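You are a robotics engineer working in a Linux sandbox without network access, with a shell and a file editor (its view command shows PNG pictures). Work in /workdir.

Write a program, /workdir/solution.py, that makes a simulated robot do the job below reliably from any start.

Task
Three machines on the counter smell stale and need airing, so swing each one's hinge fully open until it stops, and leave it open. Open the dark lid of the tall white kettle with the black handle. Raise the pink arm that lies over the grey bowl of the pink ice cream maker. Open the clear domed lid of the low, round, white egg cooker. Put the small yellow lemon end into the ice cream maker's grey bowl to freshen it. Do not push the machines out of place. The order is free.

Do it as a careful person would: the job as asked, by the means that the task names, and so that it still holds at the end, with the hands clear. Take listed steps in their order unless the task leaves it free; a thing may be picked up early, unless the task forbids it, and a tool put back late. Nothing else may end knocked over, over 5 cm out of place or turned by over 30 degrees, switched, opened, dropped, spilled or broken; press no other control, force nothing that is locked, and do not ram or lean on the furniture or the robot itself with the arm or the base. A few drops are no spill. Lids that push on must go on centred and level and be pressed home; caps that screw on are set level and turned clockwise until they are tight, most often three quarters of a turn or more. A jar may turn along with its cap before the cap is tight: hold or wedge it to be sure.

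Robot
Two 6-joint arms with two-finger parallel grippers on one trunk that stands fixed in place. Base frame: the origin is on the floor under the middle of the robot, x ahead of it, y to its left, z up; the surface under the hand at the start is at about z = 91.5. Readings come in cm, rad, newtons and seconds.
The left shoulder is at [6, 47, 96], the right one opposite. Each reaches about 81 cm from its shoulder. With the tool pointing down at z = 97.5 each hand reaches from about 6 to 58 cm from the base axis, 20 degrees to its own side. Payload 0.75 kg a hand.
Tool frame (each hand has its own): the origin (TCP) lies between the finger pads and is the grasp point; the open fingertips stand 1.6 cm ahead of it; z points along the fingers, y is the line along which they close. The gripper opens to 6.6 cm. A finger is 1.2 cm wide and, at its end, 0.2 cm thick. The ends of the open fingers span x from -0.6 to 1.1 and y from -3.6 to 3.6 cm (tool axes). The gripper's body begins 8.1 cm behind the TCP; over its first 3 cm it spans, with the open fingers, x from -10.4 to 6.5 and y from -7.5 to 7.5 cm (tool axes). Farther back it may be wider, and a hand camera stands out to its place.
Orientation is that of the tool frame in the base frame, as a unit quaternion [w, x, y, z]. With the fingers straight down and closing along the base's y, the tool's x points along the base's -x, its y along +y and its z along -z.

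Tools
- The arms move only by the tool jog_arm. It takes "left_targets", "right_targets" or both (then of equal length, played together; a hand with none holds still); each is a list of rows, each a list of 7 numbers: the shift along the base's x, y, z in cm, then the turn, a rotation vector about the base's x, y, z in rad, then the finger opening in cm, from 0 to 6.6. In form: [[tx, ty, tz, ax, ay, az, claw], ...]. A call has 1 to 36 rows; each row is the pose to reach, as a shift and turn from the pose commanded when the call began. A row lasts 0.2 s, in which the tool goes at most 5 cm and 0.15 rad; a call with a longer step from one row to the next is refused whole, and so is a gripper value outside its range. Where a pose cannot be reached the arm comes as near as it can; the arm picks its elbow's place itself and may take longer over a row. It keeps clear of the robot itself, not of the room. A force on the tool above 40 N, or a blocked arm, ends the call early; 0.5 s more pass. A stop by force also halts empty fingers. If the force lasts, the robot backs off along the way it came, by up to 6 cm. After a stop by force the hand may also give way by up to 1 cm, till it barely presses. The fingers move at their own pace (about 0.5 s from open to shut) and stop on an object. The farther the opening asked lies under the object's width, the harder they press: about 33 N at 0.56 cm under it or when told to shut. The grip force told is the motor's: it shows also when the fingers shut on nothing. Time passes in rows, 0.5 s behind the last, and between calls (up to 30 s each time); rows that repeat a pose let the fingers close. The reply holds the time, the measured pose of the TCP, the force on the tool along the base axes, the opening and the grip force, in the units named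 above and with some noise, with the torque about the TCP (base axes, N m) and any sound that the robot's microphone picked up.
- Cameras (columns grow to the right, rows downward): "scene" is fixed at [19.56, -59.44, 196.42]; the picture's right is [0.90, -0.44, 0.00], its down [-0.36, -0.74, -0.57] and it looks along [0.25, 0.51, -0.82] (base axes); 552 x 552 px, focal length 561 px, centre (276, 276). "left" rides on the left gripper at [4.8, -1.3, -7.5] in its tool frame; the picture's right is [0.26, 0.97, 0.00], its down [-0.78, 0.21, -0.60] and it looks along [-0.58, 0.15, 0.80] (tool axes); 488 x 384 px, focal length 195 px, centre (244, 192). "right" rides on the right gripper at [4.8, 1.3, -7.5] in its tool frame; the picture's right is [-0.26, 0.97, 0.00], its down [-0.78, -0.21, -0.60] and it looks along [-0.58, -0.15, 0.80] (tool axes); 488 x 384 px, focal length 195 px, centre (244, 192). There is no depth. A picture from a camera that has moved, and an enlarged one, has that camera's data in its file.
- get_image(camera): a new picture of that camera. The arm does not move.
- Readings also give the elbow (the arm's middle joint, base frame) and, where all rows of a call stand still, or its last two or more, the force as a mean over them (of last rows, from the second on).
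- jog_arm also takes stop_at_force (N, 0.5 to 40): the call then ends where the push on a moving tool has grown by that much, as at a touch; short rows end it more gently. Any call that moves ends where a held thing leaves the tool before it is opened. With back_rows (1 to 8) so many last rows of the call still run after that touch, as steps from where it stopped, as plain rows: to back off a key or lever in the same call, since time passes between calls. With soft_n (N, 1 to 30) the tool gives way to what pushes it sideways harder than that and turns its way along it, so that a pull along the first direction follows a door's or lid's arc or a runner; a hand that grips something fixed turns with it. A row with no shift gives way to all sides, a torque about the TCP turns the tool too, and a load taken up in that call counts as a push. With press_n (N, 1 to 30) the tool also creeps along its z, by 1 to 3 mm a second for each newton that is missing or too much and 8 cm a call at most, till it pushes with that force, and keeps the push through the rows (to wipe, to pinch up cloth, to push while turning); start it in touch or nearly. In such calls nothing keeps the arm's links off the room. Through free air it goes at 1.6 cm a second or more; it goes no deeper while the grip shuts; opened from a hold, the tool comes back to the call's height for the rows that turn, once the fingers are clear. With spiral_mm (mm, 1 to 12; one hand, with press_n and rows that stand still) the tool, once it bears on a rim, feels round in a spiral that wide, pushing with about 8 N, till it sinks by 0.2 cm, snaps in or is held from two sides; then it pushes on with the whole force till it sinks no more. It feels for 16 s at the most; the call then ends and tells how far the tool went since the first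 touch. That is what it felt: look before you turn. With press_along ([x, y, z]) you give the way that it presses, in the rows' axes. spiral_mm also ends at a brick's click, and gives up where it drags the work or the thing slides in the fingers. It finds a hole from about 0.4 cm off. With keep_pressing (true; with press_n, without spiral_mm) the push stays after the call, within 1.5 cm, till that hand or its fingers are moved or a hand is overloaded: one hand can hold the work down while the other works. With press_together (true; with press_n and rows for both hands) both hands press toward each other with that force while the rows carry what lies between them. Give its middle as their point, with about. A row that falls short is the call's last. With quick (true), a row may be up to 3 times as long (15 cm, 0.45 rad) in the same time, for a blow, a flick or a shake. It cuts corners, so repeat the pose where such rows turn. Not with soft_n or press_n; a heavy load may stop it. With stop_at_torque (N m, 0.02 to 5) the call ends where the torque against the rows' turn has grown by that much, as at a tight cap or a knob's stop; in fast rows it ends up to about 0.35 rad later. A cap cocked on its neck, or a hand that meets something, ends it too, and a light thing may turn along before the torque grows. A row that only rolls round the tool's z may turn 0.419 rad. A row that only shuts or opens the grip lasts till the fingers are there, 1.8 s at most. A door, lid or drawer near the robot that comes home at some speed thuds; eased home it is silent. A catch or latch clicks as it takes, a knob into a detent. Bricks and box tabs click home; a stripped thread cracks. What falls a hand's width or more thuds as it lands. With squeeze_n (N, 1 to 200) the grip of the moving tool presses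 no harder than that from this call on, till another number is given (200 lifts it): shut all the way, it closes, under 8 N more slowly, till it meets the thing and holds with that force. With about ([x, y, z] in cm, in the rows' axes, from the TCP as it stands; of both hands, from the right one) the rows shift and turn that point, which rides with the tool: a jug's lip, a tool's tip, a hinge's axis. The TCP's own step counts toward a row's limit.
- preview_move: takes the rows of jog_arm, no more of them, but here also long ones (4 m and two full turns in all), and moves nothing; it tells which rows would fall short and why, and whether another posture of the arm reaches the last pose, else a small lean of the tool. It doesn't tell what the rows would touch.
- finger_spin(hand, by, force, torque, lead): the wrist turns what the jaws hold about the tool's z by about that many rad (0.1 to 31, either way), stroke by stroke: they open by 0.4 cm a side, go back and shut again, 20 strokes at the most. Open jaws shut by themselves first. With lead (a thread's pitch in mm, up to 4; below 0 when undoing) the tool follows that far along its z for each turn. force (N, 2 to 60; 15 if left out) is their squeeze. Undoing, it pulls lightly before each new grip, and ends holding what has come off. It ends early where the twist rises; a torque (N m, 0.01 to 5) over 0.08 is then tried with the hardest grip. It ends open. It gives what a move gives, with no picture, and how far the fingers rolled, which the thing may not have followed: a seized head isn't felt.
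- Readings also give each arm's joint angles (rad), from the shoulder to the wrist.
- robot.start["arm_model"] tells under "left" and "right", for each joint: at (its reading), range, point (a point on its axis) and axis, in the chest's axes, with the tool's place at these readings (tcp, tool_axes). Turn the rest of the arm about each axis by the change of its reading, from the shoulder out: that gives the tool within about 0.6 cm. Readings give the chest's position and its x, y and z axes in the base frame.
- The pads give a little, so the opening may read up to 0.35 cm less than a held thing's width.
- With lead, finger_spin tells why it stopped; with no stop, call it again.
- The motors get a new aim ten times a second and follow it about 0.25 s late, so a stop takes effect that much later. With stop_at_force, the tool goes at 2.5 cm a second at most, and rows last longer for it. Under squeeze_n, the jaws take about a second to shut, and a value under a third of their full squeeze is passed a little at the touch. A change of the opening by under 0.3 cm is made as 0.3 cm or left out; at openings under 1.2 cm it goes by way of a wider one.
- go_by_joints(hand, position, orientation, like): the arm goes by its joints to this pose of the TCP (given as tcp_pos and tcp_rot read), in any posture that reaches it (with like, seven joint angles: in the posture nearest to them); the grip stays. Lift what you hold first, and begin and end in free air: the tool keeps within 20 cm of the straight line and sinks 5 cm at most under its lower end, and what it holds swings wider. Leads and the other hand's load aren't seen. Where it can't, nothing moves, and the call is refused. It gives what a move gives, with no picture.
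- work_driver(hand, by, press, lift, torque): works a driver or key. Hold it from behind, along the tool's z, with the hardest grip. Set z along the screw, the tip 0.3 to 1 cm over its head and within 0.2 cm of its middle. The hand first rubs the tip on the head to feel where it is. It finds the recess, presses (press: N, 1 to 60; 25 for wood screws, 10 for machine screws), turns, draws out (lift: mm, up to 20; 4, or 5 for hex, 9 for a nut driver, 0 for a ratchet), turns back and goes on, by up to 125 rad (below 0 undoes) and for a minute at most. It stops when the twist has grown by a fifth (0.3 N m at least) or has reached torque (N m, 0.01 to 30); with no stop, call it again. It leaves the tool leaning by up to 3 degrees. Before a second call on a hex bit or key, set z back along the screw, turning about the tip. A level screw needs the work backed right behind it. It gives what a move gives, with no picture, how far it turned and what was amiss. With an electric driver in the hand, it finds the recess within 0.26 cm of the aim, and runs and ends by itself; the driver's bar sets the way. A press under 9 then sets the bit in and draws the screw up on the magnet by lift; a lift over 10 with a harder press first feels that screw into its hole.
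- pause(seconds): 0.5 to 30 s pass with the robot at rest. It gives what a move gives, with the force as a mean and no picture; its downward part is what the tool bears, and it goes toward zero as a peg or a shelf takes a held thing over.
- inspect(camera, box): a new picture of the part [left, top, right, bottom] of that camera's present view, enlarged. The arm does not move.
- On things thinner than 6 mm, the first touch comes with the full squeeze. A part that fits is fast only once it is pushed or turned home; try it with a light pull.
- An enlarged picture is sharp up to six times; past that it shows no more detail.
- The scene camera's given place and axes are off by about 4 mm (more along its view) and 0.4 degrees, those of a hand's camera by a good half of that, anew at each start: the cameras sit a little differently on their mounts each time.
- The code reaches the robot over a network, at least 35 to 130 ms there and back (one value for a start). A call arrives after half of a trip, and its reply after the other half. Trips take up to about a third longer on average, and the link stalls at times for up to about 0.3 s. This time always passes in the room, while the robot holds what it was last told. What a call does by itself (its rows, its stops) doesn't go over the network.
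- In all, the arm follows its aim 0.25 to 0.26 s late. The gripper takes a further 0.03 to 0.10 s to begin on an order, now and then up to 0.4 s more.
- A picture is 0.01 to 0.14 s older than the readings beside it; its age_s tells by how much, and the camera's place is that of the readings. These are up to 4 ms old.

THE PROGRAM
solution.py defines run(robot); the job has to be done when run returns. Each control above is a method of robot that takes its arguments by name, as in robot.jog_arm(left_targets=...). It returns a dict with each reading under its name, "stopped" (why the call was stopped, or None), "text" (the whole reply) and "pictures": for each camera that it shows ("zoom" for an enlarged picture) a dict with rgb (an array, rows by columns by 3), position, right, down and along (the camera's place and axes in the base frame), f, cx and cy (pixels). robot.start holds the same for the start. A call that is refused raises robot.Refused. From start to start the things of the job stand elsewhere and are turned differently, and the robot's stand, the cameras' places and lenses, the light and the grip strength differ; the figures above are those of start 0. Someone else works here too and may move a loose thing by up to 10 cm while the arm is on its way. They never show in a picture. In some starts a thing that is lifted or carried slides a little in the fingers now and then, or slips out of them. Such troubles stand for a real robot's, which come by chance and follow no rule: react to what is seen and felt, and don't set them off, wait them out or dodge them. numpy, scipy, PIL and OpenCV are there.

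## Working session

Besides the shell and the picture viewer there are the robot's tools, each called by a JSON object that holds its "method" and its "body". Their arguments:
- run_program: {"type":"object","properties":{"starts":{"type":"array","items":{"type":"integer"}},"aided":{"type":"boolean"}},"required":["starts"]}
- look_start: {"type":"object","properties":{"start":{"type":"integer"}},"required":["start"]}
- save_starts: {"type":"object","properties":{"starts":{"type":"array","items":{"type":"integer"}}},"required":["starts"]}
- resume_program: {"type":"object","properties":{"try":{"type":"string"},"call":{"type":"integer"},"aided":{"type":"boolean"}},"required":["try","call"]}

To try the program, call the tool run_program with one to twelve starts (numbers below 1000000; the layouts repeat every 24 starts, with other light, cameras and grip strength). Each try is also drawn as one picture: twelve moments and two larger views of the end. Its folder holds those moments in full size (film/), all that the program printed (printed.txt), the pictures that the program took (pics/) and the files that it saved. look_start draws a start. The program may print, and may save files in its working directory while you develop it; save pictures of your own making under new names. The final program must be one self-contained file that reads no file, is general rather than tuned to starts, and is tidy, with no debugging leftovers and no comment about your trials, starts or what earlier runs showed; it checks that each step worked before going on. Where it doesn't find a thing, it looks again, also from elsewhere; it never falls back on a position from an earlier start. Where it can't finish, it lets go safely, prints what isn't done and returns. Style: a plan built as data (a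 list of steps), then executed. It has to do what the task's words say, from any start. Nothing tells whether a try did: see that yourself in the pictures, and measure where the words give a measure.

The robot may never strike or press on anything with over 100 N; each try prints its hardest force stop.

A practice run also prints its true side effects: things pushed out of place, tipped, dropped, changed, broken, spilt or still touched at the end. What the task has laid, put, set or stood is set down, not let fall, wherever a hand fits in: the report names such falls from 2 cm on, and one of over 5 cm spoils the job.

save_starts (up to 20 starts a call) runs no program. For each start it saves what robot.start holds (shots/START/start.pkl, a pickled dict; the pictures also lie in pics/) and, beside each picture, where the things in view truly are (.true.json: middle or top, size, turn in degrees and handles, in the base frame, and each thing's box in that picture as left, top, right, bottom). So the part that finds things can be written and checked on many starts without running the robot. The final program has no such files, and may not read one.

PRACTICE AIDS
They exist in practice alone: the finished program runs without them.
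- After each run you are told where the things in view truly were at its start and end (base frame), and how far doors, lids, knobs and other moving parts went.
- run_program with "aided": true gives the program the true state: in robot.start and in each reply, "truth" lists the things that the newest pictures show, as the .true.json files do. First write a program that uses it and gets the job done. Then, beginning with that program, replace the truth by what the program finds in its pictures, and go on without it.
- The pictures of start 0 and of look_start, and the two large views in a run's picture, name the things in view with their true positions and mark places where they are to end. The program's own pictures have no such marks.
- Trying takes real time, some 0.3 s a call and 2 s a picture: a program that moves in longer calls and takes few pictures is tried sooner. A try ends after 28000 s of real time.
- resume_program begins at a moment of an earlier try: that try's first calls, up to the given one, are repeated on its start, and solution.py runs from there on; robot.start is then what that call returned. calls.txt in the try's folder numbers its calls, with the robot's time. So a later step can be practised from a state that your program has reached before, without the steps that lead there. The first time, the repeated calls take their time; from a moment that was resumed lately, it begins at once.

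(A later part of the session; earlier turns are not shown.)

```bash
cd /workdir; cat dev/dbg.py dev/e3.py dev/t.py dev/t2.py; cat dev/lib0.py
```

```text
import pickle,sys,json,time,glob,os
np.set_printoptions(precision=2,suppress=True,linewidth=170)
def overlay(view,things,sc=1,col=(0,255,0),im=None,text=None):
    if im is None:
        im=(255*(view.rgb[:,:,::-1]/255.)**.7).astype(np.uint8).copy();im=cv2.resize(im,None,fx=sc,fy=sc)
    for t in things:
        for u in view.project(view.outline(t,4)[0]): cv2.circle(im,(int((u[0]*sc-.5)*16),int((u[1]*sc-.5)*16)),12,col,-1,cv2.LINE_AA,4)
    if text: cv2.putText(im,text,(5,20),0,.6,(0,255,255),2)
    return im
def grid(ims,n,size=None):
    if size: ims=[cv2.resize(i,size,interpolation=cv2.INTER_AREA) for i in ims]
    h=max(i.shape[0] for i in ims);w=max(i.shape[1] for i in ims)
    ims=[cv2.copyMakeBorder(i,0,h-i.shape[0],0,w-i.shape[1],0) for i in ims]
    while len(ims)%n: ims.append(ims[0]*0)
    return np.vstack([np.hstack(ims[i:i+n]) for i in range(0,len(ims),n)])
def true_things(s):
    dy=5 if s%24==5 else 0
    return [Thing(KETTLE,pose((42.25,12.5+dy,91.5))@turn(Z,-90)),Thing(COOKER,pose((42,-11+dy,91.5))),Thing(MAKER,pose((54,-38+dy,91.5)))]
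def read_pose(a,s):
    return pose(a[s+'_tcp_pos'],Rotation.from_quat(a[s+'_tcp_rot'],scalar_first=True).as_rotvec())
def read_q(a,s):
    sg=1 if s=='right' else -1
    return np.array(a[s+'_joint angles'])[[0,1,3,4,5,6]]*[sg,1,1,sg,1,sg]
SH={'left':np.array([6,47,96.]),'right':np.array([6,-47,96.])}
def run(robot):
    rng=np.random.default_rng(1); things=true_things(0); log=[]
    obst=[(p,T) for t in things for p,T in t.placed() if not p.flat]
    obst+=[(Piece('c',block((27,-99,80),(90,99,98))),np.eye(4)),(Piece('c',block((55,-99,143),(90,3,200))),np.eye(4)),(Piece('c',block((48,10,90),(75,30,125))),np.eye(4))]
    def clear(T):
        P=np.vstack([apply(F,p.corners) for p,F in gripper_pieces(T,6.6)+[(LENS[1],T),(LENS[-1],T)]])
        return min(p.distance(apply(inverse(F),P)).min() for p,F in obst)
    for side in ('left','right'):
        S=SH[side]; a=robot.start; cmd=read_pose(a,side); q=read_q(a,side); n=0
        while n<22:
            t=things[0] if side=='left' else things[1+n//11]
            h=apply(t.frame,t.shape.handle)
            T=aimed(h,rng.uniform(-70,15) if side=='left' else rng.uniform(-15,60),rng.uniform(35,85),rng.uniform(-45,45) if n%3==0 else 0)
            T=T@pose((rng.uniform(0,6),rng.uniform(-4,4),-rng.uniform(5,12)))
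            q2=joints_for(S,T)
            if q2 is None or q2[2]<.5 or not .3<q2[4]<2.1 or abs(q2[5])>2.8: continue
            m=int(max(np.abs(q2-q).sum()/.13,4))+1
            if m>33: continue
            path=[link_frames(S,q+(q2-q)*k/m)[-1] for k in range(1,m+1)]
            if min(clear(P) for P in path)<3 or max(np.linalg.norm(difference(A,B)[:3]) for A,B in zip(path,[cmd]+path))>4.8: continue
            a=robot.jog_arm(**{side+'_targets':[[*map(float,difference(P,cmd)),6.6] for P in path+path[-1:]*2]})
            if a['stopped']: print(a['stopped']); break
            cmd=T;dq=q2-q;q=q2;n+=1
            p=robot.get_image(camera=side)['pictures'][side]
            log.append(dict(side=side,a={k:v for k,v in a.items() if k not in('pictures','truth')},p=p,T=T,dq=dq,t=things.index(t) if False else t.shape.name))
        q2=read_q(robot.start,side);m=30
        robot.jog_arm(**{side+'_targets':[[*map(float,difference(link_frames(S,q+(q2-q)*k/m)[-1],cmd)+[0,0,8*np.sin(np.pi*k/m)*0,0,0,0]),6.6] for k in range(1,m+1)]}) if side=='left' else None
    pickle.dump(log,open('log.pkl','wb'))
exec(open('p1_geom.py').read()+open('p2_things.py').read()+open('p3_vision.py').read()+open('dbg.py').read())
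s=int(sys.argv[1]);L=pickle.load(open(f'../runs/007_start{s}/log.pkl','rb'));TH={t.shape.name:t for t in true_things(s)}
out=[];ims=[]
for i,l in enumerate(L):
    T=read_pose(l['a'],l['side']);t=TH[l['t']]
    v=View(l['p'],gripper_pieces(T,6.6)+[pp for o in TH.values() if o is not t for pp in o.placed()])
    t0=time.time();f=fit(v,t,T[:3,3],spread_of(.8,3.5))
    true=t.frame@inverse(f.thing.frame)@T
    d=difference(true,T);q=read_q(l['a'],l['side'])
    print(i,l['side'],l['t'][:6],'sc %.2f'%f.score,f.count,'d',d[:3],np.degrees(d[3:]),'tool',np.degrees(T[:3,:3].T@d[3:]),'sd',np.sqrt(np.diag(f.spread))[:3],'%.1fs'%(time.time()-t0))
    out.append(dict(side=l['side'],q=q,T=T,d=d,f=(f.score,f.count,f.spread),dq=l['dq'],cmd=l['T'],t=l['t']))
    ims.append(overlay(v,[f.thing],text=f'{i} {f.score:.2f}'))
pickle.dump(out,open(f'err{s}.pkl','wb'))
cv2.imwrite(f'../view/z{s}.png',grid(ims[::3][:12],4))
exec(open('p1_geom.py').read()+open('p2_things.py').read()+open('p3_vision.py').read()+open('dbg.py').read())
def jac(S,q):
    F=link_frames(S,q);p=F[-1][:3,3];ax=[F[0][:3,2],F[1][:3,1],F[2][:3,1],F[3][:3,0],F[4][:3,1],F[5][:3,0]]
    return np.array([np.r_[np.cross(a,p-f[:3,3]),a] for a,f in zip(ax,F)]).T,ax,F
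def grav(S,q):
    J,ax,F=jac(S,q)
    M=[(1,.8,apply(F[1],(2,0,20))),(2,.32,apply(F[2],(10,0,0))),(3,.41,apply(F[3],(-5,0,0))),(4,.115,apply(F[4],(4,0,1))),(5,.65,apply(F[6],(-1.2,0,-10.5)))]
    return np.array([sum(m*9.81*np.cross(c-F[j][:3,3],-Z)@ax[j]/100 for k,m,c in M if k>=j) for j in range(6)])
if __name__=='__main__':
  for s in(21,2):
    E=pickle.load(open(f'err{s}.pkl','rb'))
    for side in('left','right'):
        D=[e for e in E if e['side']==side];print(s,side)
        rows=[]
        for e in D:
            J=jac(SH[side],e['q'])[0];dq=np.linalg.solve(J,e['d'])
            rows.append(dq)
        W=np.diag([1/.1]*3+[1/np.radians(.4)]*3)
        for name in('off','off+cam','off+cam+grav','off+cam+sign','off+cam+dir','all'):
            A=[];b=[]
            for e in D:
                J=jac(SH[side],e['q'])[0];g=grav(SH[side],e['q']);R=e['T'][:3,:3]
                C=np.zeros((6,6));C[:3,:3]=R;C[3:,3:]=R
                cols=[J*.03];
                if name!='off':cols.append(C*np.r_[[.2]*3,[.005]*3])
                if 'grav' in name or name=='all':cols.append(J*g*[0,.005,.005,.05,.05,.05])
                if 'sign' in name or name=='all':cols.append(J*np.tanh(g/.02)*.01)
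                if 'dir' in name or name=='all':cols.append(J*np.sign(e['dq'])*.01)
                A.append(W@np.hstack(cols));b.append(W@e['d'])
            A=np.vstack(A);b=np.hstack(b);x=np.linalg.solve(A.T@A+np.eye(A.shape[1]),A.T@b);r=(b-A@x).reshape(-1,6)
            print('  ',name,'rms',r.std(0)*[.1,.1,.1,.4,.4,.4],'off',np.degrees(x[:6]*.03),x[6:9]*.2, x[12:])
import numpy as np, pickle, time
from scipy.spatial.transform import Rotation as Rot
np.set_printoptions(precision=2, suppress=True, linewidth=160)
def unit(v):
    v=np.asarray(v,float); return v/np.linalg.norm(v)
def quat2R(q): return Rot.from_quat([q[1],q[2],q[3],q[0]]).as_matrix()
def rotv(v): return Rot.from_rotvec(v).as_matrix()
def logR(R): return Rot.from_matrix(R).as_rotvec()
def aim(heading,pitch,roll=0):
    """heading about z from +x, pitch below horizontal, roll about tool z; degrees"""
    h,p,r=np.radians([heading,pitch,roll])
    down=np.array([[-1,0,0],[0,1,0],[0,0,-1.]])
    return rotv([0,0,h])@rotv([0,-(np.pi/2-p),0])@down@rotv([0,0,r])
def proj(p, X):
    d=np.array(X,float)-p['position']
    return np.stack([p['cx']+p['f']*(d@p['right'])/(d@p['along']), p['cy']+p['f']*(d@p['down'])/(d@p['along'])],-1)
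LOG=[]
class Arm:
    def __init__(s,robot,side):
        s.r=robot; s.side=side; s.last=robot.start
        s.cp=s.pos.copy(); s.cR=s.R.copy(); s.w=s.last[side+'_width']
    @property
    def pos(s): return np.array(s.last[s.side+'_tcp_pos'])
    @property
    def R(s): return quat2R(s.last[s.side+'_tcp_rot'])
    @property
    def F(s): return np.array(s.last[s.side+'_contact_force'])
    def send(s,poses,tag='',**kw):
        for i in range(0,len(poses),36):
            part=poses[i:i+36]
            rows=[[*map(float,p-s.cp),*map(float,logR(R@s.cR.T)),float(np.clip(w,0,6.6))] for p,R,w in part]
            t=time.time()
            s.last=s.r.jog_arm(**{s.side+'_targets':rows},**kw)
            s.cp,s.cR,s.w=np.array(part[-1][0],float),part[-1][1],part[-1][2]
            LOG.append((tag,s.side,s.cp,s.cR,s.last))
            print(tag,s.side,'t',s.last['clock'],'cmd',s.cp,'err',s.pos-s.cp,'rot',np.degrees(logR(s.R@s.cR.T)),'F',s.F,'w',s.last[s.side+'_width'],s.last[s.side+'_finger_force'],'stop',s.last['stopped'])
            extra=[l for l in s.last['text'].split('\n') if not l.startswith(('left','right','chest','clock')) or 'short' in l]
            if extra: print('    ',extra)
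            if s.last['stopped']:
                s.cp,s.cR=s.pos.copy(),s.R.copy(); return False
        return True
    def line(s,a,b,step=3.0,turn=0.13):
        p0,R0,w0=a; p,R,w=b
        rv=logR(R@R0.T)
        n=int(max(1,np.ceil(np.linalg.norm(p-p0)/step),np.ceil(np.linalg.norm(rv)/turn)))
        return [(p0+(p-p0)*k/n,rotv(rv*k/n)@R0,w) for k in range(1,n+1)]
    def via(s,ways,tag='',step=3.0,turn=0.13,hold=0,**kw):
        a=(s.cp,s.cR,s.w); rows=[]
        for wv in ways:
            wv=list(wv)+[None]*(3-len(wv))
            b=(a[0] if wv[0] is None else np.array(wv[0],float),a[1] if wv[1] is None else wv[1],a[2] if wv[2] is None else wv[2])
            rows+=s.line(a,b,step,turn); a=b
        return s.send(rows+[a]*hold,tag,**kw)
    def go(s,p=None,R=None,w=None,tag='',**kw): return s.via([(p,R,w)],tag,**kw)
def zoom(robot,c,r,tag='zoom'):
    p=robot.start['pictures']['scene'] if 'scene' in robot.start.get('pictures',{}) else robot.get_image(camera='scene')['pictures']['scene']
    c=np.array(c,float)
    u=proj(p,c); rr=r*p['f']/((c-p['position'])@p['along'])
    box=[int(max(0,u[0]-rr)),int(max(0,u[1]-rr)),int(min(552,u[0]+rr)),int(min(552,u[1]+rr))]
    a=robot.inspect(camera='scene',box=box)
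    LOG.append((tag,'scene',None,None,a))
    return a['pictures']['zoom']
def dump(): pickle.dump(LOG,open('log.pkl','wb'))

def pic(robot,cam,tag='pic'):
    a=robot.get_image(camera=cam); LOG.append((tag,cam,None,None,a)); return a['pictures'][cam]
def truth(a,n):
    for t in a.get('truth',[]):
        if t['name']==n: return t
def state(robot,names,tag=''):
    a=robot.get_image(camera='scene'); LOG.append((tag,'scene',None,None,a))
    print('   >>',tag,[(n,(truth(a,n) or {}).get('now'),(truth(a,n) or {}).get('centre')) for n in names])
def reach(side,p,R):
    S=np.array([6,47 if side=='left' else -47,96.]); return np.linalg.norm(np.array(p)-20*R[:,2]-S)
def turn(piv,ax,deg,p): return np.array(piv)+rotv(np.array(ax)*np.radians(deg))@(np.array(p)-piv)
```

View /workdir/start0/pics/000_scene.png

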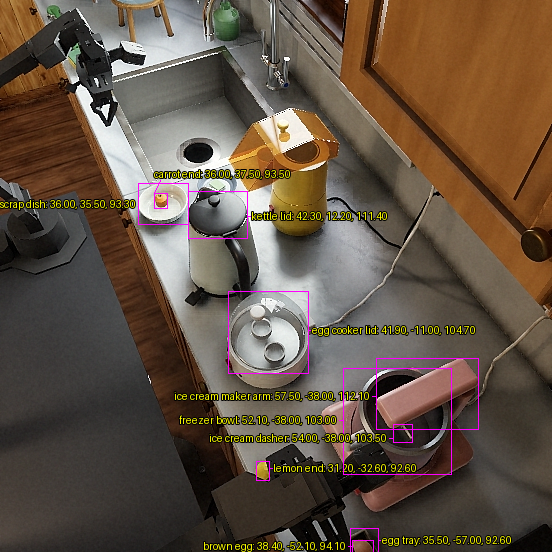

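```bash
cd /workdir; cat shots/0/pics/*scene*.true.json | python3 -c "
import json,sys
d=json.load(sys.stdin)
for t in (d if isinstance(d,list) else d.get('things',d)): print(t)
"; cat dev/mfit.py dev/util.py; cat dev/e2.py; tail -30 runs/006_start21/printed.txt | cut -c1-250
```

```text
{'name': 'kettle lid', 'centre': [42.3, 12.2, 111.4], 'handles': [[42.2, 13.8, 113.7]], 'moves': 'turns', 'axis': [1.0, 0.0, 0.0], 'pivot': [42.2, 6.3, 111.4], 'now': -0.0, 'shut_open': [0.0, 82.0], 'box': [188, 191, 247, 238]}
{'name': 'ice cream maker arm', 'centre': [57.5, -38.0, 112.1], 'handles': [[50.5, -38.0, 112.1]], 'moves': 'turns', 'axis': [0.0, 1.0, 0.0], 'pivot': [65.0, -38.0, 111.5], 'now': -0.0, 'shut_open': [0.0, 95.0], 'box': [376, 358, 478, 429]}
{'name': 'egg cooker lid', 'centre': [41.9, -11.0, 104.7], 'handles': [[40.0, -11.0, 109.2]], 'moves': 'turns', 'axis': [0.0, 1.0, 0.0], 'pivot': [50.8, -11.0, 99.3], 'now': -0.0, 'shut_open': [0.0, 100.0], 'box': [228, 291, 308, 373]}
{'name': 'lemon end', 'centre': [31.2, -32.6, 92.6], 'size': [4.0, 4.0, 2.2], 'yaw': -23.0, 'tilt': 0, 'foot_top_z': [91.5, 93.7], 'box': [256, 461, 269, 480]}
{'name': 'freezer bowl', 'centre': [52.1, -38.0, 103.0], 'size': [15.0, 18.8, 11.0], 'yaw': -90.0, 'tilt': 0, 'foot_top_z': [97.5, 108.5], 'handles': [[43.5, -38.0, 104.2]], 'box': [343, 368, 451, 474]}
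{'name': 'brown egg', 'centre': [32.0, -52.1, 94.1], 'size': [4.3, 4.3, 5.7], 'yaw': 57.0, 'tilt': 96, 'foot_top_z': [91.4, 96.9]}
{'name': 'brown egg', 'centre': [38.4, -52.1, 94.1], 'size': [4.3, 4.3, 5.7], 'yaw': 57.0, 'tilt': 96, 'foot_top_z': [91.4, 96.9], 'box': [352, 540, 373, 552]}
{'name': 'brown egg', 'centre': [32.0, -57.3, 94.1], 'size': [4.3, 4.3, 5.7], 'yaw': 57.0, 'tilt': 96, 'foot_top_z': [91.4, 96.9]}
{'name': 'carrot end', 'centre': [36.0, 37.5, 93.5], 'size': [3.0, 3.0, 2.6], 'yaw': 90.0, 'tilt': 0, 'foot_top_z': [92.2, 94.8], 'box': [154, 193, 167, 208]}
{'name': 'ice cream maker switch', 'centre': [43.6, -43.2, 94.9], 'handles': [[43.2, -43.2, 95.7]], 'moves': 'turns', 'axis': [0.0, 1.0, 0.0], 'pivot': [44.0, -43.2, 94.8], 'now': -0.0, 'shut_open': [0.0, 18.0]}
{'name': 'brown egg', 'centre': [38.4, -57.3, 94.1], 'size': [4.3, 4.3, 5.7], 'yaw': 57.0, 'tilt': 96, 'foot_top_z': [91.4, 96.9]}
{'name': 'egg tray', 'centre': [35.5, -57.0, 92.6], 'size': [16.0, 13.2, 2.2], 'yaw': 90.0, 'tilt': 0, 'foot_top_z': [91.5, 93.7], 'box': [350, 528, 378, 552]}
{'name': 'scrap dish', 'centre': [36.0, 35.5, 93.3], 'size': [12.0, 11.7, 3.6], 'yaw': 90.0, 'tilt': 0, 'foot_top_z': [91.5, 95.1], 'box': [138, 183, 188, 224]}
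{'name': 'brown egg', 'centre': [32.0, -62.5, 94.1], 'size': [4.3, 4.3, 5.7], 'yaw': 57.0, 'tilt': 96, 'foot_top_z': [91.4, 96.9]}
{'name': 'brown egg', 'centre': [38.4, -62.5, 94.1], 'size': [4.3, 4.3, 5.7], 'yaw': 57.0, 'tilt': 96, 'foot_top_z': [91.4, 96.9]}
{'name': 'ice cream dasher', 'centre': [54.0, -38.0, 103.5], 'moves': 'turns', 'axis': [0.0, 0.0, 1.0], 'pivot': [54.0, -38.0, 106.5], 'now': 0.0, 'shut_open': [0.0, 360.0], 'box': [393, 424, 412, 442]}
"""dev tool: fit model dimensions + per-view camera corrections to edges"""
from util import *
from scipy.spatial import ConvexHull
from scipy.spatial.transform import Rotation as Rot
from scipy.ndimage import map_coordinates
rotv=lambda v:Rot.from_rotvec(v).as_matrix()
def lathe(prof,x=0,y=0,n=48,cut=None):
    a=np.arange(n)*2*np.pi/n
    P=np.array([[x+r*np.cos(t),y+r*np.sin(t),z] for r,z in prof for t in a])
    if cut is not None: P[:,0]=np.maximum(P[:,0],cut)
    return P
def box(x0,x1,y,z0,z1,r=0.0,yc=0):
    c=np.array([(x0+x1)/2,yc,(z0+z1)/2]);h=np.array([(x1-x0)/2,y,(z1-z0)/2])-r
    D=np.array([[np.cos(e)*np.cos(a),np.cos(e)*np.sin(a),np.sin(e)] for e in np.linspace(0,np.pi/2,4) for a in np.linspace(0,np.pi/2,4)])
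    return np.array([c+np.array([i,j,k])*(h+r*d) for i in(-1,1) for j in(-1,1) for k in(-1,1) for d in D])
def tube(a,b,r):
    D=lathe([(r*np.cos(e),r*np.sin(e)) for e in np.linspace(-1.4,1.4,7)],n=12)
    return np.vstack([D+a,D+b])
def kettle(q):
    return [('foot',0,lathe([(q['fr'],0.3),(q['fr'],q['fz'])])),
      ('body',0,lathe([(q['r0'],q['fz']+.1),(q['r1'],10),(q['r2'],q['zt'])])),
      ('h1',0,tube([6,0,q['hz1']],[q['hx1'],0,q['hz2']],q['hr'])),('h2',0,tube([q['hx1'],0,q['hz2']],[q['hx2'],0,q['hz3']],q['hr'])),
      ('h3',0,tube([q['hx2'],0,q['hz3']],[q['hx3'],0,q['hz4']],q['hr'])),('h4',0,tube([q['hx3'],0,q['hz4']],[7,0,q['hz5']],q['hr'])),
      ('spout',0,np.array([[q['sx'],-.5,q['sz']],[q['sx'],.5,q['sz']],[-4.6,3.4,19.6],[-4.6,-3.4,19.6],[-5.5,0,15]])),
      ('lid',1,lathe([(q['lr'],q['lz0']),(q['lr'],q['lz1']),(q['lr']-.6,q['lz2']),(2.5,q['lz3'])],cut=q['cut'])),
      ('stem',1,lathe([(q['sr'],20.6),(q['sr'],21.8)],x=-1.3,n=16)),
      ('knob',1,lathe([(q['kr']-.3,q['kz0']),(q['kr'],q['kz0']+.25),(q['kr'],q['kz1']-.4),(q['kr']-.15,q['kz1']-.15),(q['kr']-.5,q['kz1'])],x=-1.3,n=24))]
QK=dict(fr=7.7,fz=1.6,r0=7.5,r1=6.9,r2=5.9,zt=19.6,hz1=18.3,hx1=10,hz2=18,hx2=12.3,hz3=15,hx3=12.5,hz4=6,hz5=5,hr=1.15,sx=-7.8,sz=19.6,lr=5.8,lz0=19.7,lz1=20,lz2=20.4,lz3=20.8,cut=-4.3,sr=.45,kr=1.0,kz0=21.7,kz1=22.7)
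def cooker(q):
    return [('base',0,lathe([(q['r00'],.5),(q['r0'],q['z0']),(q['r1'],q['zt'])])),
      ('ring',0,lathe([(q['ri'],q['zt']+.01)])),
      ('cup1',2,lathe([(q['cr'],q['cz'])],y=q['cy'],n=24)),('cup2',2,lathe([(q['cr'],q['cz'])],y=-q['cy'],n=24)),
      ('cup1i',2,lathe([(q['cri'],q['cz'])],y=q['cy'],n=24)),('cup2i',2,lathe([(q['cri'],q['cz'])],y=-q['cy'],n=24)),
      ('hinge',0,box(q['bx0'],q['bx1'],q['by'],q['bz0'],q['bz1'],.3)),
      ('switch',0,box(q['sx'],-8,q['sy'],q['sz0'],q['sz1'],.1)),
      ('dome',3,lathe([(q['d0'],7.7),(q['d1'],10),(q['d2'],12.5),(q['d3'],14.5),(3,q['dz1']),(1,q['dz2'])])),
      ('stem',1,lathe([(q['sr'],15.9),(q['sr'],17.3)],x=-2,n=16)),
      ('knob',1,lathe([(q['kr']-.3,q['kz0']),(q['kr'],q['kz0']+.25),(q['kr'],q['kz1']-.4),(q['kr']-.15,q['kz1']-.15),(q['kr']-.5,q['kz1'])],x=-2,n=24))]
QC=dict(r00=8.2,r0=8.4,z0=1.5,r1=7.9,zt=7.6,ri=7.4,cr=2.1,cri=1.8,cz=4.5,cy=3,bx0=8,bx1=9.8,by=2,bz0=5.5,bz1=8.6,sx=-9.2,sy=.9,sz0=1.7,sz1=3.7,d0=8,d1=7.8,d2=6.9,d3=5,dz1=15.6,dz2=16,sr=.55,kr=1.3,kz0=17.1,kz1=18.3)
def maker(q):
    return [('base',0,box(q['x0'],q['x1'],q['y'],q['z0'],q['z1'],q['br'])),
      ('collar',0,lathe([(q['cr'],5.5),(q['cr'],q['cz'])])),
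      ('bowl',0,lathe([(q['r0'],6),(q['r1'],q['zs']),(q['r2'],17)])),
      ('ring',0,lathe([(q['ri'],17.01)])),
      ('col',0,box(q['cx0'],q['cx1'],q['cy'],5.6,q['ctop'],.6)),
      ('h1',0,tube([-7.5,0,q['hz1']],[q['hx'],0,q['hz1']-.3],q['hr'])),('h2',0,tube([q['hx'],0,q['hz1']-.5],[q['hx'],0,q['hz0']+.5],q['hr'])),('h3',0,tube([-7.5,0,q['hz0']],[q['hx'],0,q['hz0']+.3],q['hr'])),
      ('arm',1,box(q['ax0'],q['ax1'],q['ay'],q['az0'],q['az1'],q['ar'])),
      ('shaft',1,box(-.4,.4,.4,11,19.2)),
      ('blade',1,np.array([[x,s*y,z] for x in(-.15,.15) for s in(-1,1) for y,z in[(q['by'],q['bz1']),(q['by'],q['bzm']),(q['byb'],q['bz0'])]]))]
QM=dict(x0=-10,x1=12.5,y=10,z0=.6,z1=5.6,br=1.5,cr=8.4,cz=7,r0=7.3,r1=7.5,zs=16.6,r2=7.2,ri=6.5,cx0=8.6,cx1=12.2,cy=3,ctop=18.9,hz1=15.5,hz0=10,hx=-10.6,hr=.65,ax0=-5,ax1=12,ay=2.6,az0=19.1,az1=22.1,ar=.8,by=3.8,byb=2,bz1=13,bzm=10,bz0=8)
MODELS={'kettle':(kettle,QK,[42.2,12.5,91.5],-90,[6.2,0,19.9]),'cooker':(cooker,QC,[42,-11,91.5],0,[8.8,0,7.8]),'maker':(maker,QM,[54,-38,91.5],0,[11,0,20])}
def world(name,q,ang,shift):
    f,_,o,yaw,hg=MODELS[name];out=[]
    for n,k,P in f(q):
        if k in(1,3): P=(P-hg)@rotv([0,np.radians(ang),0]).T+hg
        out.append((n,k,P@rotv([0,0,np.radians(yaw)]).T+o+shift))
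    return out
def corr(p,c,centre=None):
    R=rotv(c[3:]);p=dict(p)
    for k in('right','down','along'):p[k]=R@p[k]
    p['position']=p['position']+c[:3];return p
def hidden(X,eye,P):
    if np.linalg.matrix_rank(P-P.mean(0),1e-3)<3: return np.zeros(len(X),bool)
    E=ConvexHull(P).equations;a=X@E[:,:3].T+E[:,3]+.06;b=(eye-X)@E[:,:3].T
    with np.errstate(all='ignore'): t=-a/b
    return np.maximum(np.where(b<0,t,-9).max(1),0)<np.minimum(np.where(b>0,t,9).min(1),1)
def samples(W,p,step=5,mask=None):
    S=[]
    for i,(n,k,P) in enumerate(W):
        if ((P-p['position'])@p['along']).min()<.5: continue
        U=proj(p,P);h=cv2.convexHull(U.astype(np.float32),returnPoints=False)[:,0];h2=np.roll(h,-1)
        ln=np.linalg.norm(U[h2]-U[h],axis=1);cs=np.r_[0,np.cumsum(ln)];s=np.arange(step/2,cs[-1],step);j=np.searchsorted(cs,s)-1;t=(s-cs[j])/ln[j]
        X=P[h[j]]+(P[h2[j]]-P[h[j]])*t[:,None];d=(U[h2[j]]-U[h[j]])/ln[j,None];u=proj(p,X)
        H,Wd=p['rgb'].shape[:2];ok=(u[:,0]>3)&(u[:,0]<Wd-3)&(u[:,1]>3)&(u[:,1]<H-3)
        if mask is not None: ok&=~mask[np.clip(u[:,1].astype(int),0,H-1),np.clip(u[:,0].astype(int),0,Wd-1)]
        for m,(n2,k2,P2) in enumerate(W):
            if m!=i and k2!=3 and ok.any() and not(k==2 and n2=='base'): ok[ok]&=~hidden(X[ok],p['position'],P2)
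        S.append((i,h[j][ok],h2[j][ok],t[ok],np.c_[d[ok,1],-d[ok,0]]))
    return S
def pts(W,S): return np.vstack([W[i][2][a]+(W[i][2][b]-W[i][2][a])*t[:,None] for i,a,b,t,n in S])
def measure(p,u,N,rng):
    if 'G' not in p: p['G']=cv2.GaussianBlur(np.sqrt(p['rgb'].astype(np.float32)+8),(0,0),1.0)
    s=np.arange(-rng,rng+.01,.5);Q=u[:,None]+N[:,None]*s[None,:,None]-.5
    pr=np.stack([map_coordinates(p['G'][...,c],[Q[...,1],Q[...,0]],order=1,mode='nearest') for c in range(3)],-1)
    g=np.linalg.norm(np.gradient(pr,axis=1),axis=2);k=np.argmax(g*np.exp(-.5*(s/(rng*.7))**2),1);st=g[np.arange(len(k)),k]
    pk=(st>=g[np.arange(len(k)),np.maximum(k-1,0)])&(st>=g[np.arange(len(k)),np.minimum(k+1,len(s)-1)])
    return s[k],np.clip(st/.15,0,1)**2*pk
def draw(p,W,mask=None,sc=1):
    im=(255*(p['rgb'][:,:,::-1]/255.)**.7).astype(np.uint8).copy();im=cv2.resize(im,None,fx=sc,fy=sc);S=samples(W,p,4,mask)
    for u in proj(p,pts(W,S)): cv2.circle(im,(int((u[0]*sc-.5)*16),int((u[1]*sc-.5)*16)),12,(0,255,0),-1,cv2.LINE_AA,4)
    return im
def coarse(p,W,rng,mask=None):
    S=samples(W,p,6,mask);u=proj(p,pts(W,S));N=np.vstack([s[4] for s in S])
    G=cv2.GaussianBlur(np.sqrt(p['rgb'].astype(np.float32)+8).mean(2),(0,0),2.5);gy,gx=np.gradient(G);m=np.hypot(gx,gy)+.05;H,Wd=G.shape
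    best=max((np.mean(((gx[y,x]*N[:,0]+gy[y,x]*N[:,1])/m[y,x])**2),dx,dy) for dx in range(-rng,rng+1,2) for dy in range(-rng,rng+1,2) for x,y in[(np.clip((u[:,0]+dx).astype(int),0,Wd-1),np.clip((u[:,1]+dy).astype(int),0,H-1))])
    return (p['down']*-best[1]+p['right']*best[2])/p['f']
def fit(name,views,free,rngs=(10,8,6,4,4,3,3)):
    q=dict(MODELS[name][1]);q0=dict(q);nq=len(free)
    for v in views:
        if 'c' not in v: v['c']=np.r_[0,0,0,coarse(v['p'],world(name,q,v['ang'],v['shift']),44,v.get('mask'))]
    for it,rng in enumerate(rngs):
        n=nq+7*len(views);A=np.zeros((n,n));B=np.zeros(n)
        for iv,v in enumerate(views):
            W=world(name,q,v['ang'],v['shift']);p=corr(v['p'],v['c']);S=samples(W,p,5,v.get('mask'));X=pts(W,S);N=np.vstack([s[4] for s in S]);u=proj(p,X)
            r,w=measure(v['p'],u,N,rng);w=w/(1+(r/(rng/3))**2);J=np.zeros((len(r),n))
            for j,k in enumerate(free): J[:,j]=((proj(p,pts(world(name,{**q,k:q[k]+.01},v['ang'],v['shift']),S))-u)*N).sum(1)/.01
            for j in range(6): J[:,nq+7*iv+j]=((proj(corr(v['p'],v['c']+np.eye(6)[j]*1e-4),X)-u)*N).sum(1)/1e-4
            A+=J.T@(J*w[:,None])*.1;B+=J.T@(r*w)*.1
            sg=np.r_[[v['sig'][0]]*3,[v['sig'][1]]*3];sl=slice(nq+7*iv,nq+7*iv+6);A[sl,sl]+=np.diag(1/sg**2);B[sl]-=v['c']/sg**2;A[sl.stop,sl.stop]=1
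        for j,k in enumerate(free): A[j,j]+=1/.4**2+(30 if it>0 else 1e5);B[j]-=(q[k]-q0[k])/.4**2
        x=np.linalg.solve(A,B)
        for j,k in enumerate(free): q[k]+=x[j]
        for iv,v in enumerate(views): v['c']=v['c']+x[nq+7*iv:nq+7*iv+6]
    return q
import pickle,numpy as np,cv2,json
np.set_printoptions(precision=2,suppress=True,linewidth=160)
def start(s): return pickle.load(open(f'/workdir/shots/{s}/start.pkl','rb'))
def ray(p,u):
    d=p['along']+p['right']*(u[0]-p['cx'])/p['f']+p['down']*(u[1]-p['cy'])/p['f']; return d/np.linalg.norm(d)
def proj(p, X):
    d=np.array(X,float)-p['position']
    return np.stack([p['cx']+p['f']*(d@p['right'])/(d@p['along']), p['cy']+p['f']*(d@p['down'])/(d@p['along'])],-1)
def tri(obs):
    A=np.zeros((3,3));b=np.zeros(3)
    for p,u,*sh in obs:
        d=ray(p,u);M=np.eye(3)-np.outer(d,d);A+=M;b+=M@(p['position']-(sh[0] if sh else 0))
    X=np.linalg.solve(A,b)
    return X,[np.round(proj(p,X+(sh[0] if sh else 0))-u,1) for p,u,*sh in obs]
def onplane(p,u,ax,v):
    d=ray(p,u); return p['position']+d*(v-p['position'][ax])/d[ax]
def loadpic(f):
    p={k:(np.array(v) if isinstance(v,list) else v) for k,v in json.load(open(f[:-4]+'.json')).items()}
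    p['rgb']=cv2.imread(f)[:,:,::-1].copy(); return p
def grid(ims,n,size=None):
    if size: ims=[cv2.resize(i,size,interpolation=cv2.INTER_AREA) for i in ims]
    h=max(i.shape[0] for i in ims);w=max(i.shape[1] for i in ims)
    ims=[cv2.copyMakeBorder(i,0,h-i.shape[0],0,w-i.shape[1],0) for i in ims]
    while len(ims)%n: ims.append(ims[0]*0)
    return np.vstack([np.hstack(ims[i:i+n]) for i in range(0,len(ims),n)])
def run(robot):
    R=Arm(robot,'right'); L=Arm(robot,'left')
    # kettle
    t=truth(robot.start,'kettle lid'); piv=np.array(t['pivot']); ax=np.array(t['axis']); h=np.array(t['handles'][0])
    R0=aim(0,30); g=h+[0,0,0.1]
    L.via([([28,35,124],aim(0,60)),(g-R0[:,2]*6+[0,0,3],R0)],'pre',hold=2)
    pic(robot,'left'); zoom(robot,h,12)
    L.via([(g-R0[:,2]*3,R0,5),(g,R0,5)],'in',step=1,hold=2)
    pic(robot,'left'); zoom(robot,h,12)
    L.go(w=0,tag='shut',hold=3)
    pic(robot,'left'); zoom(robot,h,12)
    for a0,a1 in [(0,40),(40,82)]:
        rows=[(turn(piv,ax,a,g),rotv(ax*np.radians(a))@R0,0) for a in np.linspace(a0,a1,15)[1:]]
        L.send(rows+rows[-1:]*2,'arc'); state(robot,['kettle lid','kettle'],a1); zoom(robot,h,14)
    L.go(w=5,tag='open',hold=3); state(robot,['kettle lid','kettle'])
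    L.go(L.cp-L.cR[:,2]*8,tag='back',step=1.5); state(robot,['kettle lid','kettle']); zoom(robot,h,14)
    L.via([([26,25,126],aim(0,20)),([30,47,120],aim(0,90))],'home')
    # egg cooker
    t=truth(robot.start,'egg cooker lid'); piv=np.array(t['pivot']); ax=np.array(t['axis']); h=np.array(t['handles'][0])
    R0=aim(0,65); g=h+[0,0,0.1]
    R.via([([30,-35,122],aim(0,80)),(g-R0[:,2]*7,R0)],'pre',hold=2)
    pic(robot,'right'); zoom(robot,h,12)
    R.via([(g,R0,5)],'in',step=1,hold=2)
    pic(robot,'right'); zoom(robot,h,12)
    R.go(w=0,tag='shut',hold=3)
    for a0,a1 in [(0,25),(25,50)]:
        rows=[(turn(piv,ax,a,g),aim(0,65-20*a/50),0) for a in np.linspace(a0,a1,11)[1:]]
        R.send(rows+rows[-1:]*2,'arc'); state(robot,['egg cooker lid','egg cooker'],a1); zoom(robot,h,16)
    R.go(w=6,tag='open',hold=3); state(robot,['egg cooker lid','egg cooker'])
    R.via([(R.cp+[-3,0,6],aim(0,25)),(R.cp+[-15,0,10],aim(0,25))],'back',step=1.5); state(robot,['egg cooker lid','egg cooker']); zoom(robot,h,16)
    # pink arm
    t=truth(robot.start,'ice cream maker arm'); piv=np.array(t['pivot']); ax=np.array(t['axis']); h=np.array(t['handles'][0])
    R0=aim(0,45); g=h+[0,0,0.3]
    R.via([(g-R0[:,2]*8,R0,6.6)],'pre',hold=2)
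    pic(robot,'right'); zoom(robot,h,14)
    R.via([(g,R0)],'in',step=1,hold=2)
    pic(robot,'right'); zoom(robot,h,14)
    R.go(w=0,tag='shut',hold=3)
    for a0,a1 in [(0,25),(25,50)]:
        rows=[(turn(piv,ax,a,g),R0,0) for a in np.linspace(a0,a1,11)[1:]]
        R.send(rows+rows[-1:]*2,'arc'); state(robot,['ice cream maker arm','freezer bowl'],a1); zoom(robot,h+[5,0,3],16)
    R.go(w=6.6,tag='open',hold=3); state(robot,['ice cream maker arm','freezer bowl'])
    R.via([(R.cp+[-4,0,4],aim(0,30)),(R.cp+[-22,-8,8],aim(0,30))],'back',step=1.5); state(robot,['ice cream maker arm','freezer bowl']); zoom(robot,h+[5,0,3],16)
    pic(robot,'right')
    dump()
arc right t 36.1 cmd [ 45.24 -11.   112.93] err [-0.62  0.23 -0.57] rot [-0.54  0.92  0.19] F [-12.3 -13.2  -6. ] w 2.47 33.6 stop None
     ['stops so far: 1']
   >> 25 [('egg cooker lid', 21.3, [45.0, -10.8, 107.7]), ('egg cooker', None, [42.8, -11.1, 95.5])]
arc right t 39.1 cmd [ 51.52 -11.   114.  ] err [-0.29 -0.04 -0.5 ] rot [-0.9   0.59  0.37] F [ -9.6 -10.7  -3.4] w 2.42 33.7 stop None
     ['stops so far: 1']
   >> 50 [('egg cooker lid', 49.5, [49.4, -11.0, 109.6]), ('egg cooker', None, [42.9, -11.3, 95.4])]
open right t 40.8 cmd [ 51.52 -11.   114.  ] err [-0.12  0.   -0.67] rot [-0.93  0.44 -0.14] F [-17.4 -20.  -11.8] w 6.03 0.0 stop None
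     ['stops so far: 1']
   >>  [('egg cooker lid', 49.2, [49.3, -11.1, 109.5]), ('egg cooker', None, [42.9, -11.3, 95.3])]
back right t 44.3 cmd [ 36.52 -11.   124.  ] err [ 0.31  0.94 -1.38] rot [-2.07  0.58  0.04] F [ 8.5 18.6  8.8] w 6.03 0.0 stop None
     ['stops so far: 1']
   >>  [('egg cooker lid', 48.8, [49.2, -11.1, 109.5]), ('egg cooker', None, [42.9, -11.3, 95.3])]
pre right t 47.4 cmd [ 44.84 -38.   118.06] err [ 0.32  0.29 -0.76] rot [-0.47  0.84 -0.07] F [8.  5.7 4.3] w 6.6 0.1 stop None
     ['stops so far: 1']
in right t 50.2 cmd [ 50.5 -38.  112.4] err [-0.27  0.11  0.16] rot [-0.26 -0.18  0.02] F [1.8 0.8 7.9] w 6.6 0.0 stop None
     ['stops so far: 1']
shut right t 51.9 cmd [ 50.5 -38.  112.4] err [-0.22 -0.05  0.12] rot [-0.17 -0.28 -0.19] F [-1.6 -3.7  5.8] w 5.2 32.8 stop None
     ['stops so far: 1']
arc right t 54.9 cmd [ 52.24 -38.   118.44] err [-0.61  0.   -0.52] rot [ 0.39  1.21 -0.34] F [-25.6  -6.9 -14. ] w 5.17 32.6 stop None
     ['stops so far: 1']
   >> 25 [('ice cream maker arm', 22.8, [58.3, -38.0, 115.0]), ('freezer bowl', None, [52.1, -38.0, 103.0])]
arc right t 57.9 cmd [ 56.37 -38.   123.19] err [-0.49  0.02  0.02] rot [ 0.54  0.33 -0.4 ] F [-25.5  -5.9 -14.7] w 5.17 32.3 stop None
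     ['stops so far: 1']
   >> 50 [('ice cream maker arm', 50.8, [60.7, -38.0, 117.7]), ('freezer bowl', None, [52.1, -38.0, 103.0])]
open right t 60.5 cmd [ 56.37 -38.   123.19] err [-0.46  0.01  0.04] rot [ 0.49  0.23 -0.29] F [10.7  3.2 13.1] w 6.58 0.0 stop None
     ['stops so far: 1']
   >>  [('ice cream maker arm', 50.8, [60.7, -38.0, 117.7]), ('freezer bowl', None, [52.1, -38.0, 103.0])]
back right t 64.7 cmd [ 34.37 -46.   131.19] err [ 0.51  0.15 -0.04] rot [-0.1   0.1  -0.06] F [ 8.1  3.1 11.2] w 6.58 0.1 stop None
     ['stops so far: 1']
   >>  [('ice cream maker arm', 50.8, [60.7, -38.0, 117.7]), ('freezer bowl', None, [52.1, -38.0, 103.0])]
```

```bash
cd /workdir; cat dev/show.py; ls runs/006_start21 runs/006_start21/pics; python3 dev/show.py 006_start21 zoom 0 16 4; head -40 runs/006_start21/printed.txt | cut -c1-220
```

```text
import sys; sys.path.insert(0,'/workdir/dev')
from util import *
L=pickle.load(open(f'/workdir/runs/{sys.argv[1]}/log.pkl','rb'))
ims=[]
for i,l in enumerate(L):
    for k,p in l[4].get('pictures',{}).items():
        if k in sys.argv[2].split(','):
            im=(255*(p['rgb'][:,:,::-1]/255.)**0.75).astype(np.uint8).copy(); cv2.putText(im,f'{i} {l[0]}',(5,22),0,0.7,(0,255,0),2); ims.append(im)
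a,b=(int(sys.argv[3]),int(sys.argv[4])) if len(sys.argv)>4 else (0,99)
print(len(ims)); ims=ims[a:b]
n=int(sys.argv[5]) if len(sys.argv)>5 else 3
sz=(int(sys.argv[6]),)*2 if len(sys.argv)>6 else None
cv2.imwrite('/workdir/view/z.png',grid(ims,n,sz))
runs/006_start21:
calls.txt
film
film.png
log.pkl
pics
printed.txt
solution.py

runs/006_start21/pics:
000_left.json
000_left.png
000_right.json
000_right.png
000_scene.json
000_scene.png
002_left.json
002_left.png
003_zoom.json
003_zoom.png
006_left.json
006_left.png
007_zoom.json
007_zoom.png
009_left.json
009_left.png
010_zoom.json
010_zoom.png
013_scene.json
013_scene.png
014_zoom.json
014_zoom.png
016_scene.json
016_scene.png
017_zoom.json
017_zoom.png
019_scene.json
019_scene.png
021_scene.json
021_scene.png
022_zoom.json
022_zoom.png
026_right.json
026_right.png
027_zoom.json
027_zoom.png
030_right.json
030_right.png
031_zoom.json
031_zoom.png
035_scene.json
035_scene.png
036_zoom.json
036_zoom.png
038_scene.json
038_scene.png
039_zoom.json
039_zoom.png
041_scene.json
041_scene.png
043_scene.json
043_scene.png
044_zoom.json
044_zoom.png
046_right.json
046_right.png
047_zoom.json
047_zoom.png
050_right.json
050_right.png
051_zoom.json
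051_zoom.png
054_scene.json
054_scene.png
055_zoom.json
055_zoom.png
057_scene.json
057_scene.png
058_zoom.json
058_zoom.png
060_scene.json
060_scene.png
062_scene.json
062_scene.png
063_zoom.json
063_zoom.png
064_right.json
064_right.png
16
pre left t 3.6 cmd [ 37.   13.8 119.8] err [-0.28 -0.01 -0.27] rot [1.02 0.25 0.06] F [-5.2 12.1 -7.5] w 6.6 0.0 stop None
in left t 6.4 cmd [ 42.2  13.8 113.8] err [-0.49 -0.14  0.93] rot [-0.69 -1.44 -0.4 ] F [-10.1   7.1   4.3] w 5.02 0.6 stop None
shut left t 8.3 cmd [ 42.2  13.8 113.8] err [-0.39 -0.35  1.04] rot [-0.88 -1.75 -0.77] F [-4.4 -5.8 12.8] w 1.92 32.7 stop None
arc left t 12.2 cmd [ 42.2   10.5  118.06] err [ 0.08  0.03 -0.58] rot [0.58 0.4  0.06] F [-4.7 18.8 -8.6] w 1.85 33.4 stop None
   >> 40 [('kettle lid', 15.3, [42.6, 12.0, 113.2]), ('kettle', None, [42.3, 9.9, 101.5])]
arc left t 16.1 cmd [ 42.2    4.97 119.16] err [0.07 0.45 1.27] rot [-1.29 -2.15 -0.19] F [-5.2 17.   4.6] w 1.85 33.1 stop None
   >> 82 [('kettle lid', 50.9, [43.1, 8.7, 116.3]), ('kettle', None, [42.6, 9.5, 101.7])]
open left t 17.7 cmd [ 42.2    4.97 119.16] err [ 0.11 -0.3  -0.34] rot [ 0.8   0.46 -0.72] F [-6.2 18.5 -4.9] w 5.04 0.0 stop None
   >>  [('kettle lid', 2.8, [42.8, 13.2, 111.7]), ('kettle', None, [42.3, 10.5, 101.3])]
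back left t 18.8 cmd [ 35.27   1.01 119.72] err [ 5.31  2.71 -0.99] rot [ 0.88  0.57 -1.09] F [-0.2  4.7  2.6] w 5.04 0.0 stop None
     ['left hand out of reach, approached as far as the arm can: row 2 (row 2: the arm is stretched; short by 0.7 cm and 0.0 rad)']
   >>  [('kettle lid', 2.8, [42.8, 13.2, 111.7]), ('kettle', None, [42.3, 10.5, 101.3])]
home left t 24.4 cmd [ 30.  47. 120.] err [17.77  2.95  7.85] rot [  0.92 -24.24   0.23] F [-5.   0.  -8.2] w 5.04 0.1 stop stopped in row 22 (left hand): the arm was blocked; the commanded pose is now the measured one
     ['stops so far: 1', 'stopped in row 22 (left hand): the arm was blocked; the commanded pose is now the measured one']
pre right t 28.2 cmd [ 37.04 -11.   115.64] err [-0.02 -0.06 -0.37] rot [-0.94  0.4   0.03] F [-11.  -17.5 -13.5] w 6.6 0.0 stop None
     ['stops so far: 1']
in right t 30.8 cmd [ 40.  -11.  109.3] err [-0.16  0.23 -0.38] rot [-0.86  0.18  0.16] F [4.  7.3 7.1] w 4.99 0.1 stop None
     ['stops so far: 1']
shut right t 33.1 cmd [ 40.  -11.  109.3] err [-0.2   0.27 -0.07] rot [-0.06 -0.29 -0.25] F [-5.4 -6.9  0.6] w 2.47 32.3 stop None
     ['stops so far: 1']
arc right t 36.1 cmd [ 45.24 -11.   112.93] err [-0.62  0.23 -0.57] rot [-0.54  0.92  0.19] F [-12.3 -13.2  -6. ] w 2.47 33.6 stop None
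     ['stops so far: 1']
   >> 25 [('egg cooker lid', 21.3, [45.0, -10.8, 107.7]), ('egg cooker', None, [42.8, -11.1, 95.5])]
arc right t 39.1 cmd [ 51.52 -11.   114.  ] err [-0.29 -0.04 -0.5 ] rot [-0.9   0.59  0.37] F [ -9.6 -10.7  -3.4] w 2.42 33.7 stop None
     ['stops so far: 1']
   >> 50 [('egg cooker lid', 49.5, [49.4, -11.0, 109.6]), ('egg cooker', None, [42.9, -11.3, 95.4])]
open right t 40.8 cmd [ 51.52 -11.   114.  ] err [-0.12  0.   -0.67] rot [-0.93  0.44 -0.14] F [-17.4 -20.  -11.8] w 6.03 0.0 stop None
     ['stops so far: 1']
   >>  [('egg cooker lid', 49.2, [49.3, -11.1, 109.5]), ('egg cooker', None, [42.9, -11.3, 95.3])]
back right t 44.3 cmd [ 36.52 -11.   124.  ] err [ 0.31  0.94 -1.38] rot [-2.07  0.58  0.04] F [ 8.5 18.6  8.8] w 6.03 0.0 stop None
     ['stops so far: 1']
   >>  [('egg cooker lid', 48.8, [49.2, -11.1, 109.5]), ('egg cooker', None, [42.9, -11.3, 95.3])]
pre right t 47.4 cmd [ 44.84 -38.   118.06] err [ 0.32  0.29 -0.76] rot [-0.47  0.84 -0.07] F [8.  5.7 4.3] w 6.6 0.1 stop None
     ['stops so far: 1']
in right t 50.2 cmd [ 50.5 -38.  112.4] err [-0.27  0.11  0.16] rot [-0.26 -0.18  0.02] F [1.8 0.8 7.9] w 6.6 0.0 stop None
     ['stops so far: 1']
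shut right t 51.9 cmd [ 50.5 -38.  112.4] err [-0.22 -0.05  0.12] rot [-0.17 -0.28 -0.19] F [-1.6 -3.7  5.8] w 5.2 32.8 stop None
     ['stops so far: 1']
arc right t 54.9 cmd [ 52.24 -38.   118.44] err [-0.61  0.   -0.52] rot [ 0.39  1.21 -0.34] F [-25.6  -6.9 -14. ] w 5.17 32.6 stop None
     ['stops so far: 1']
```

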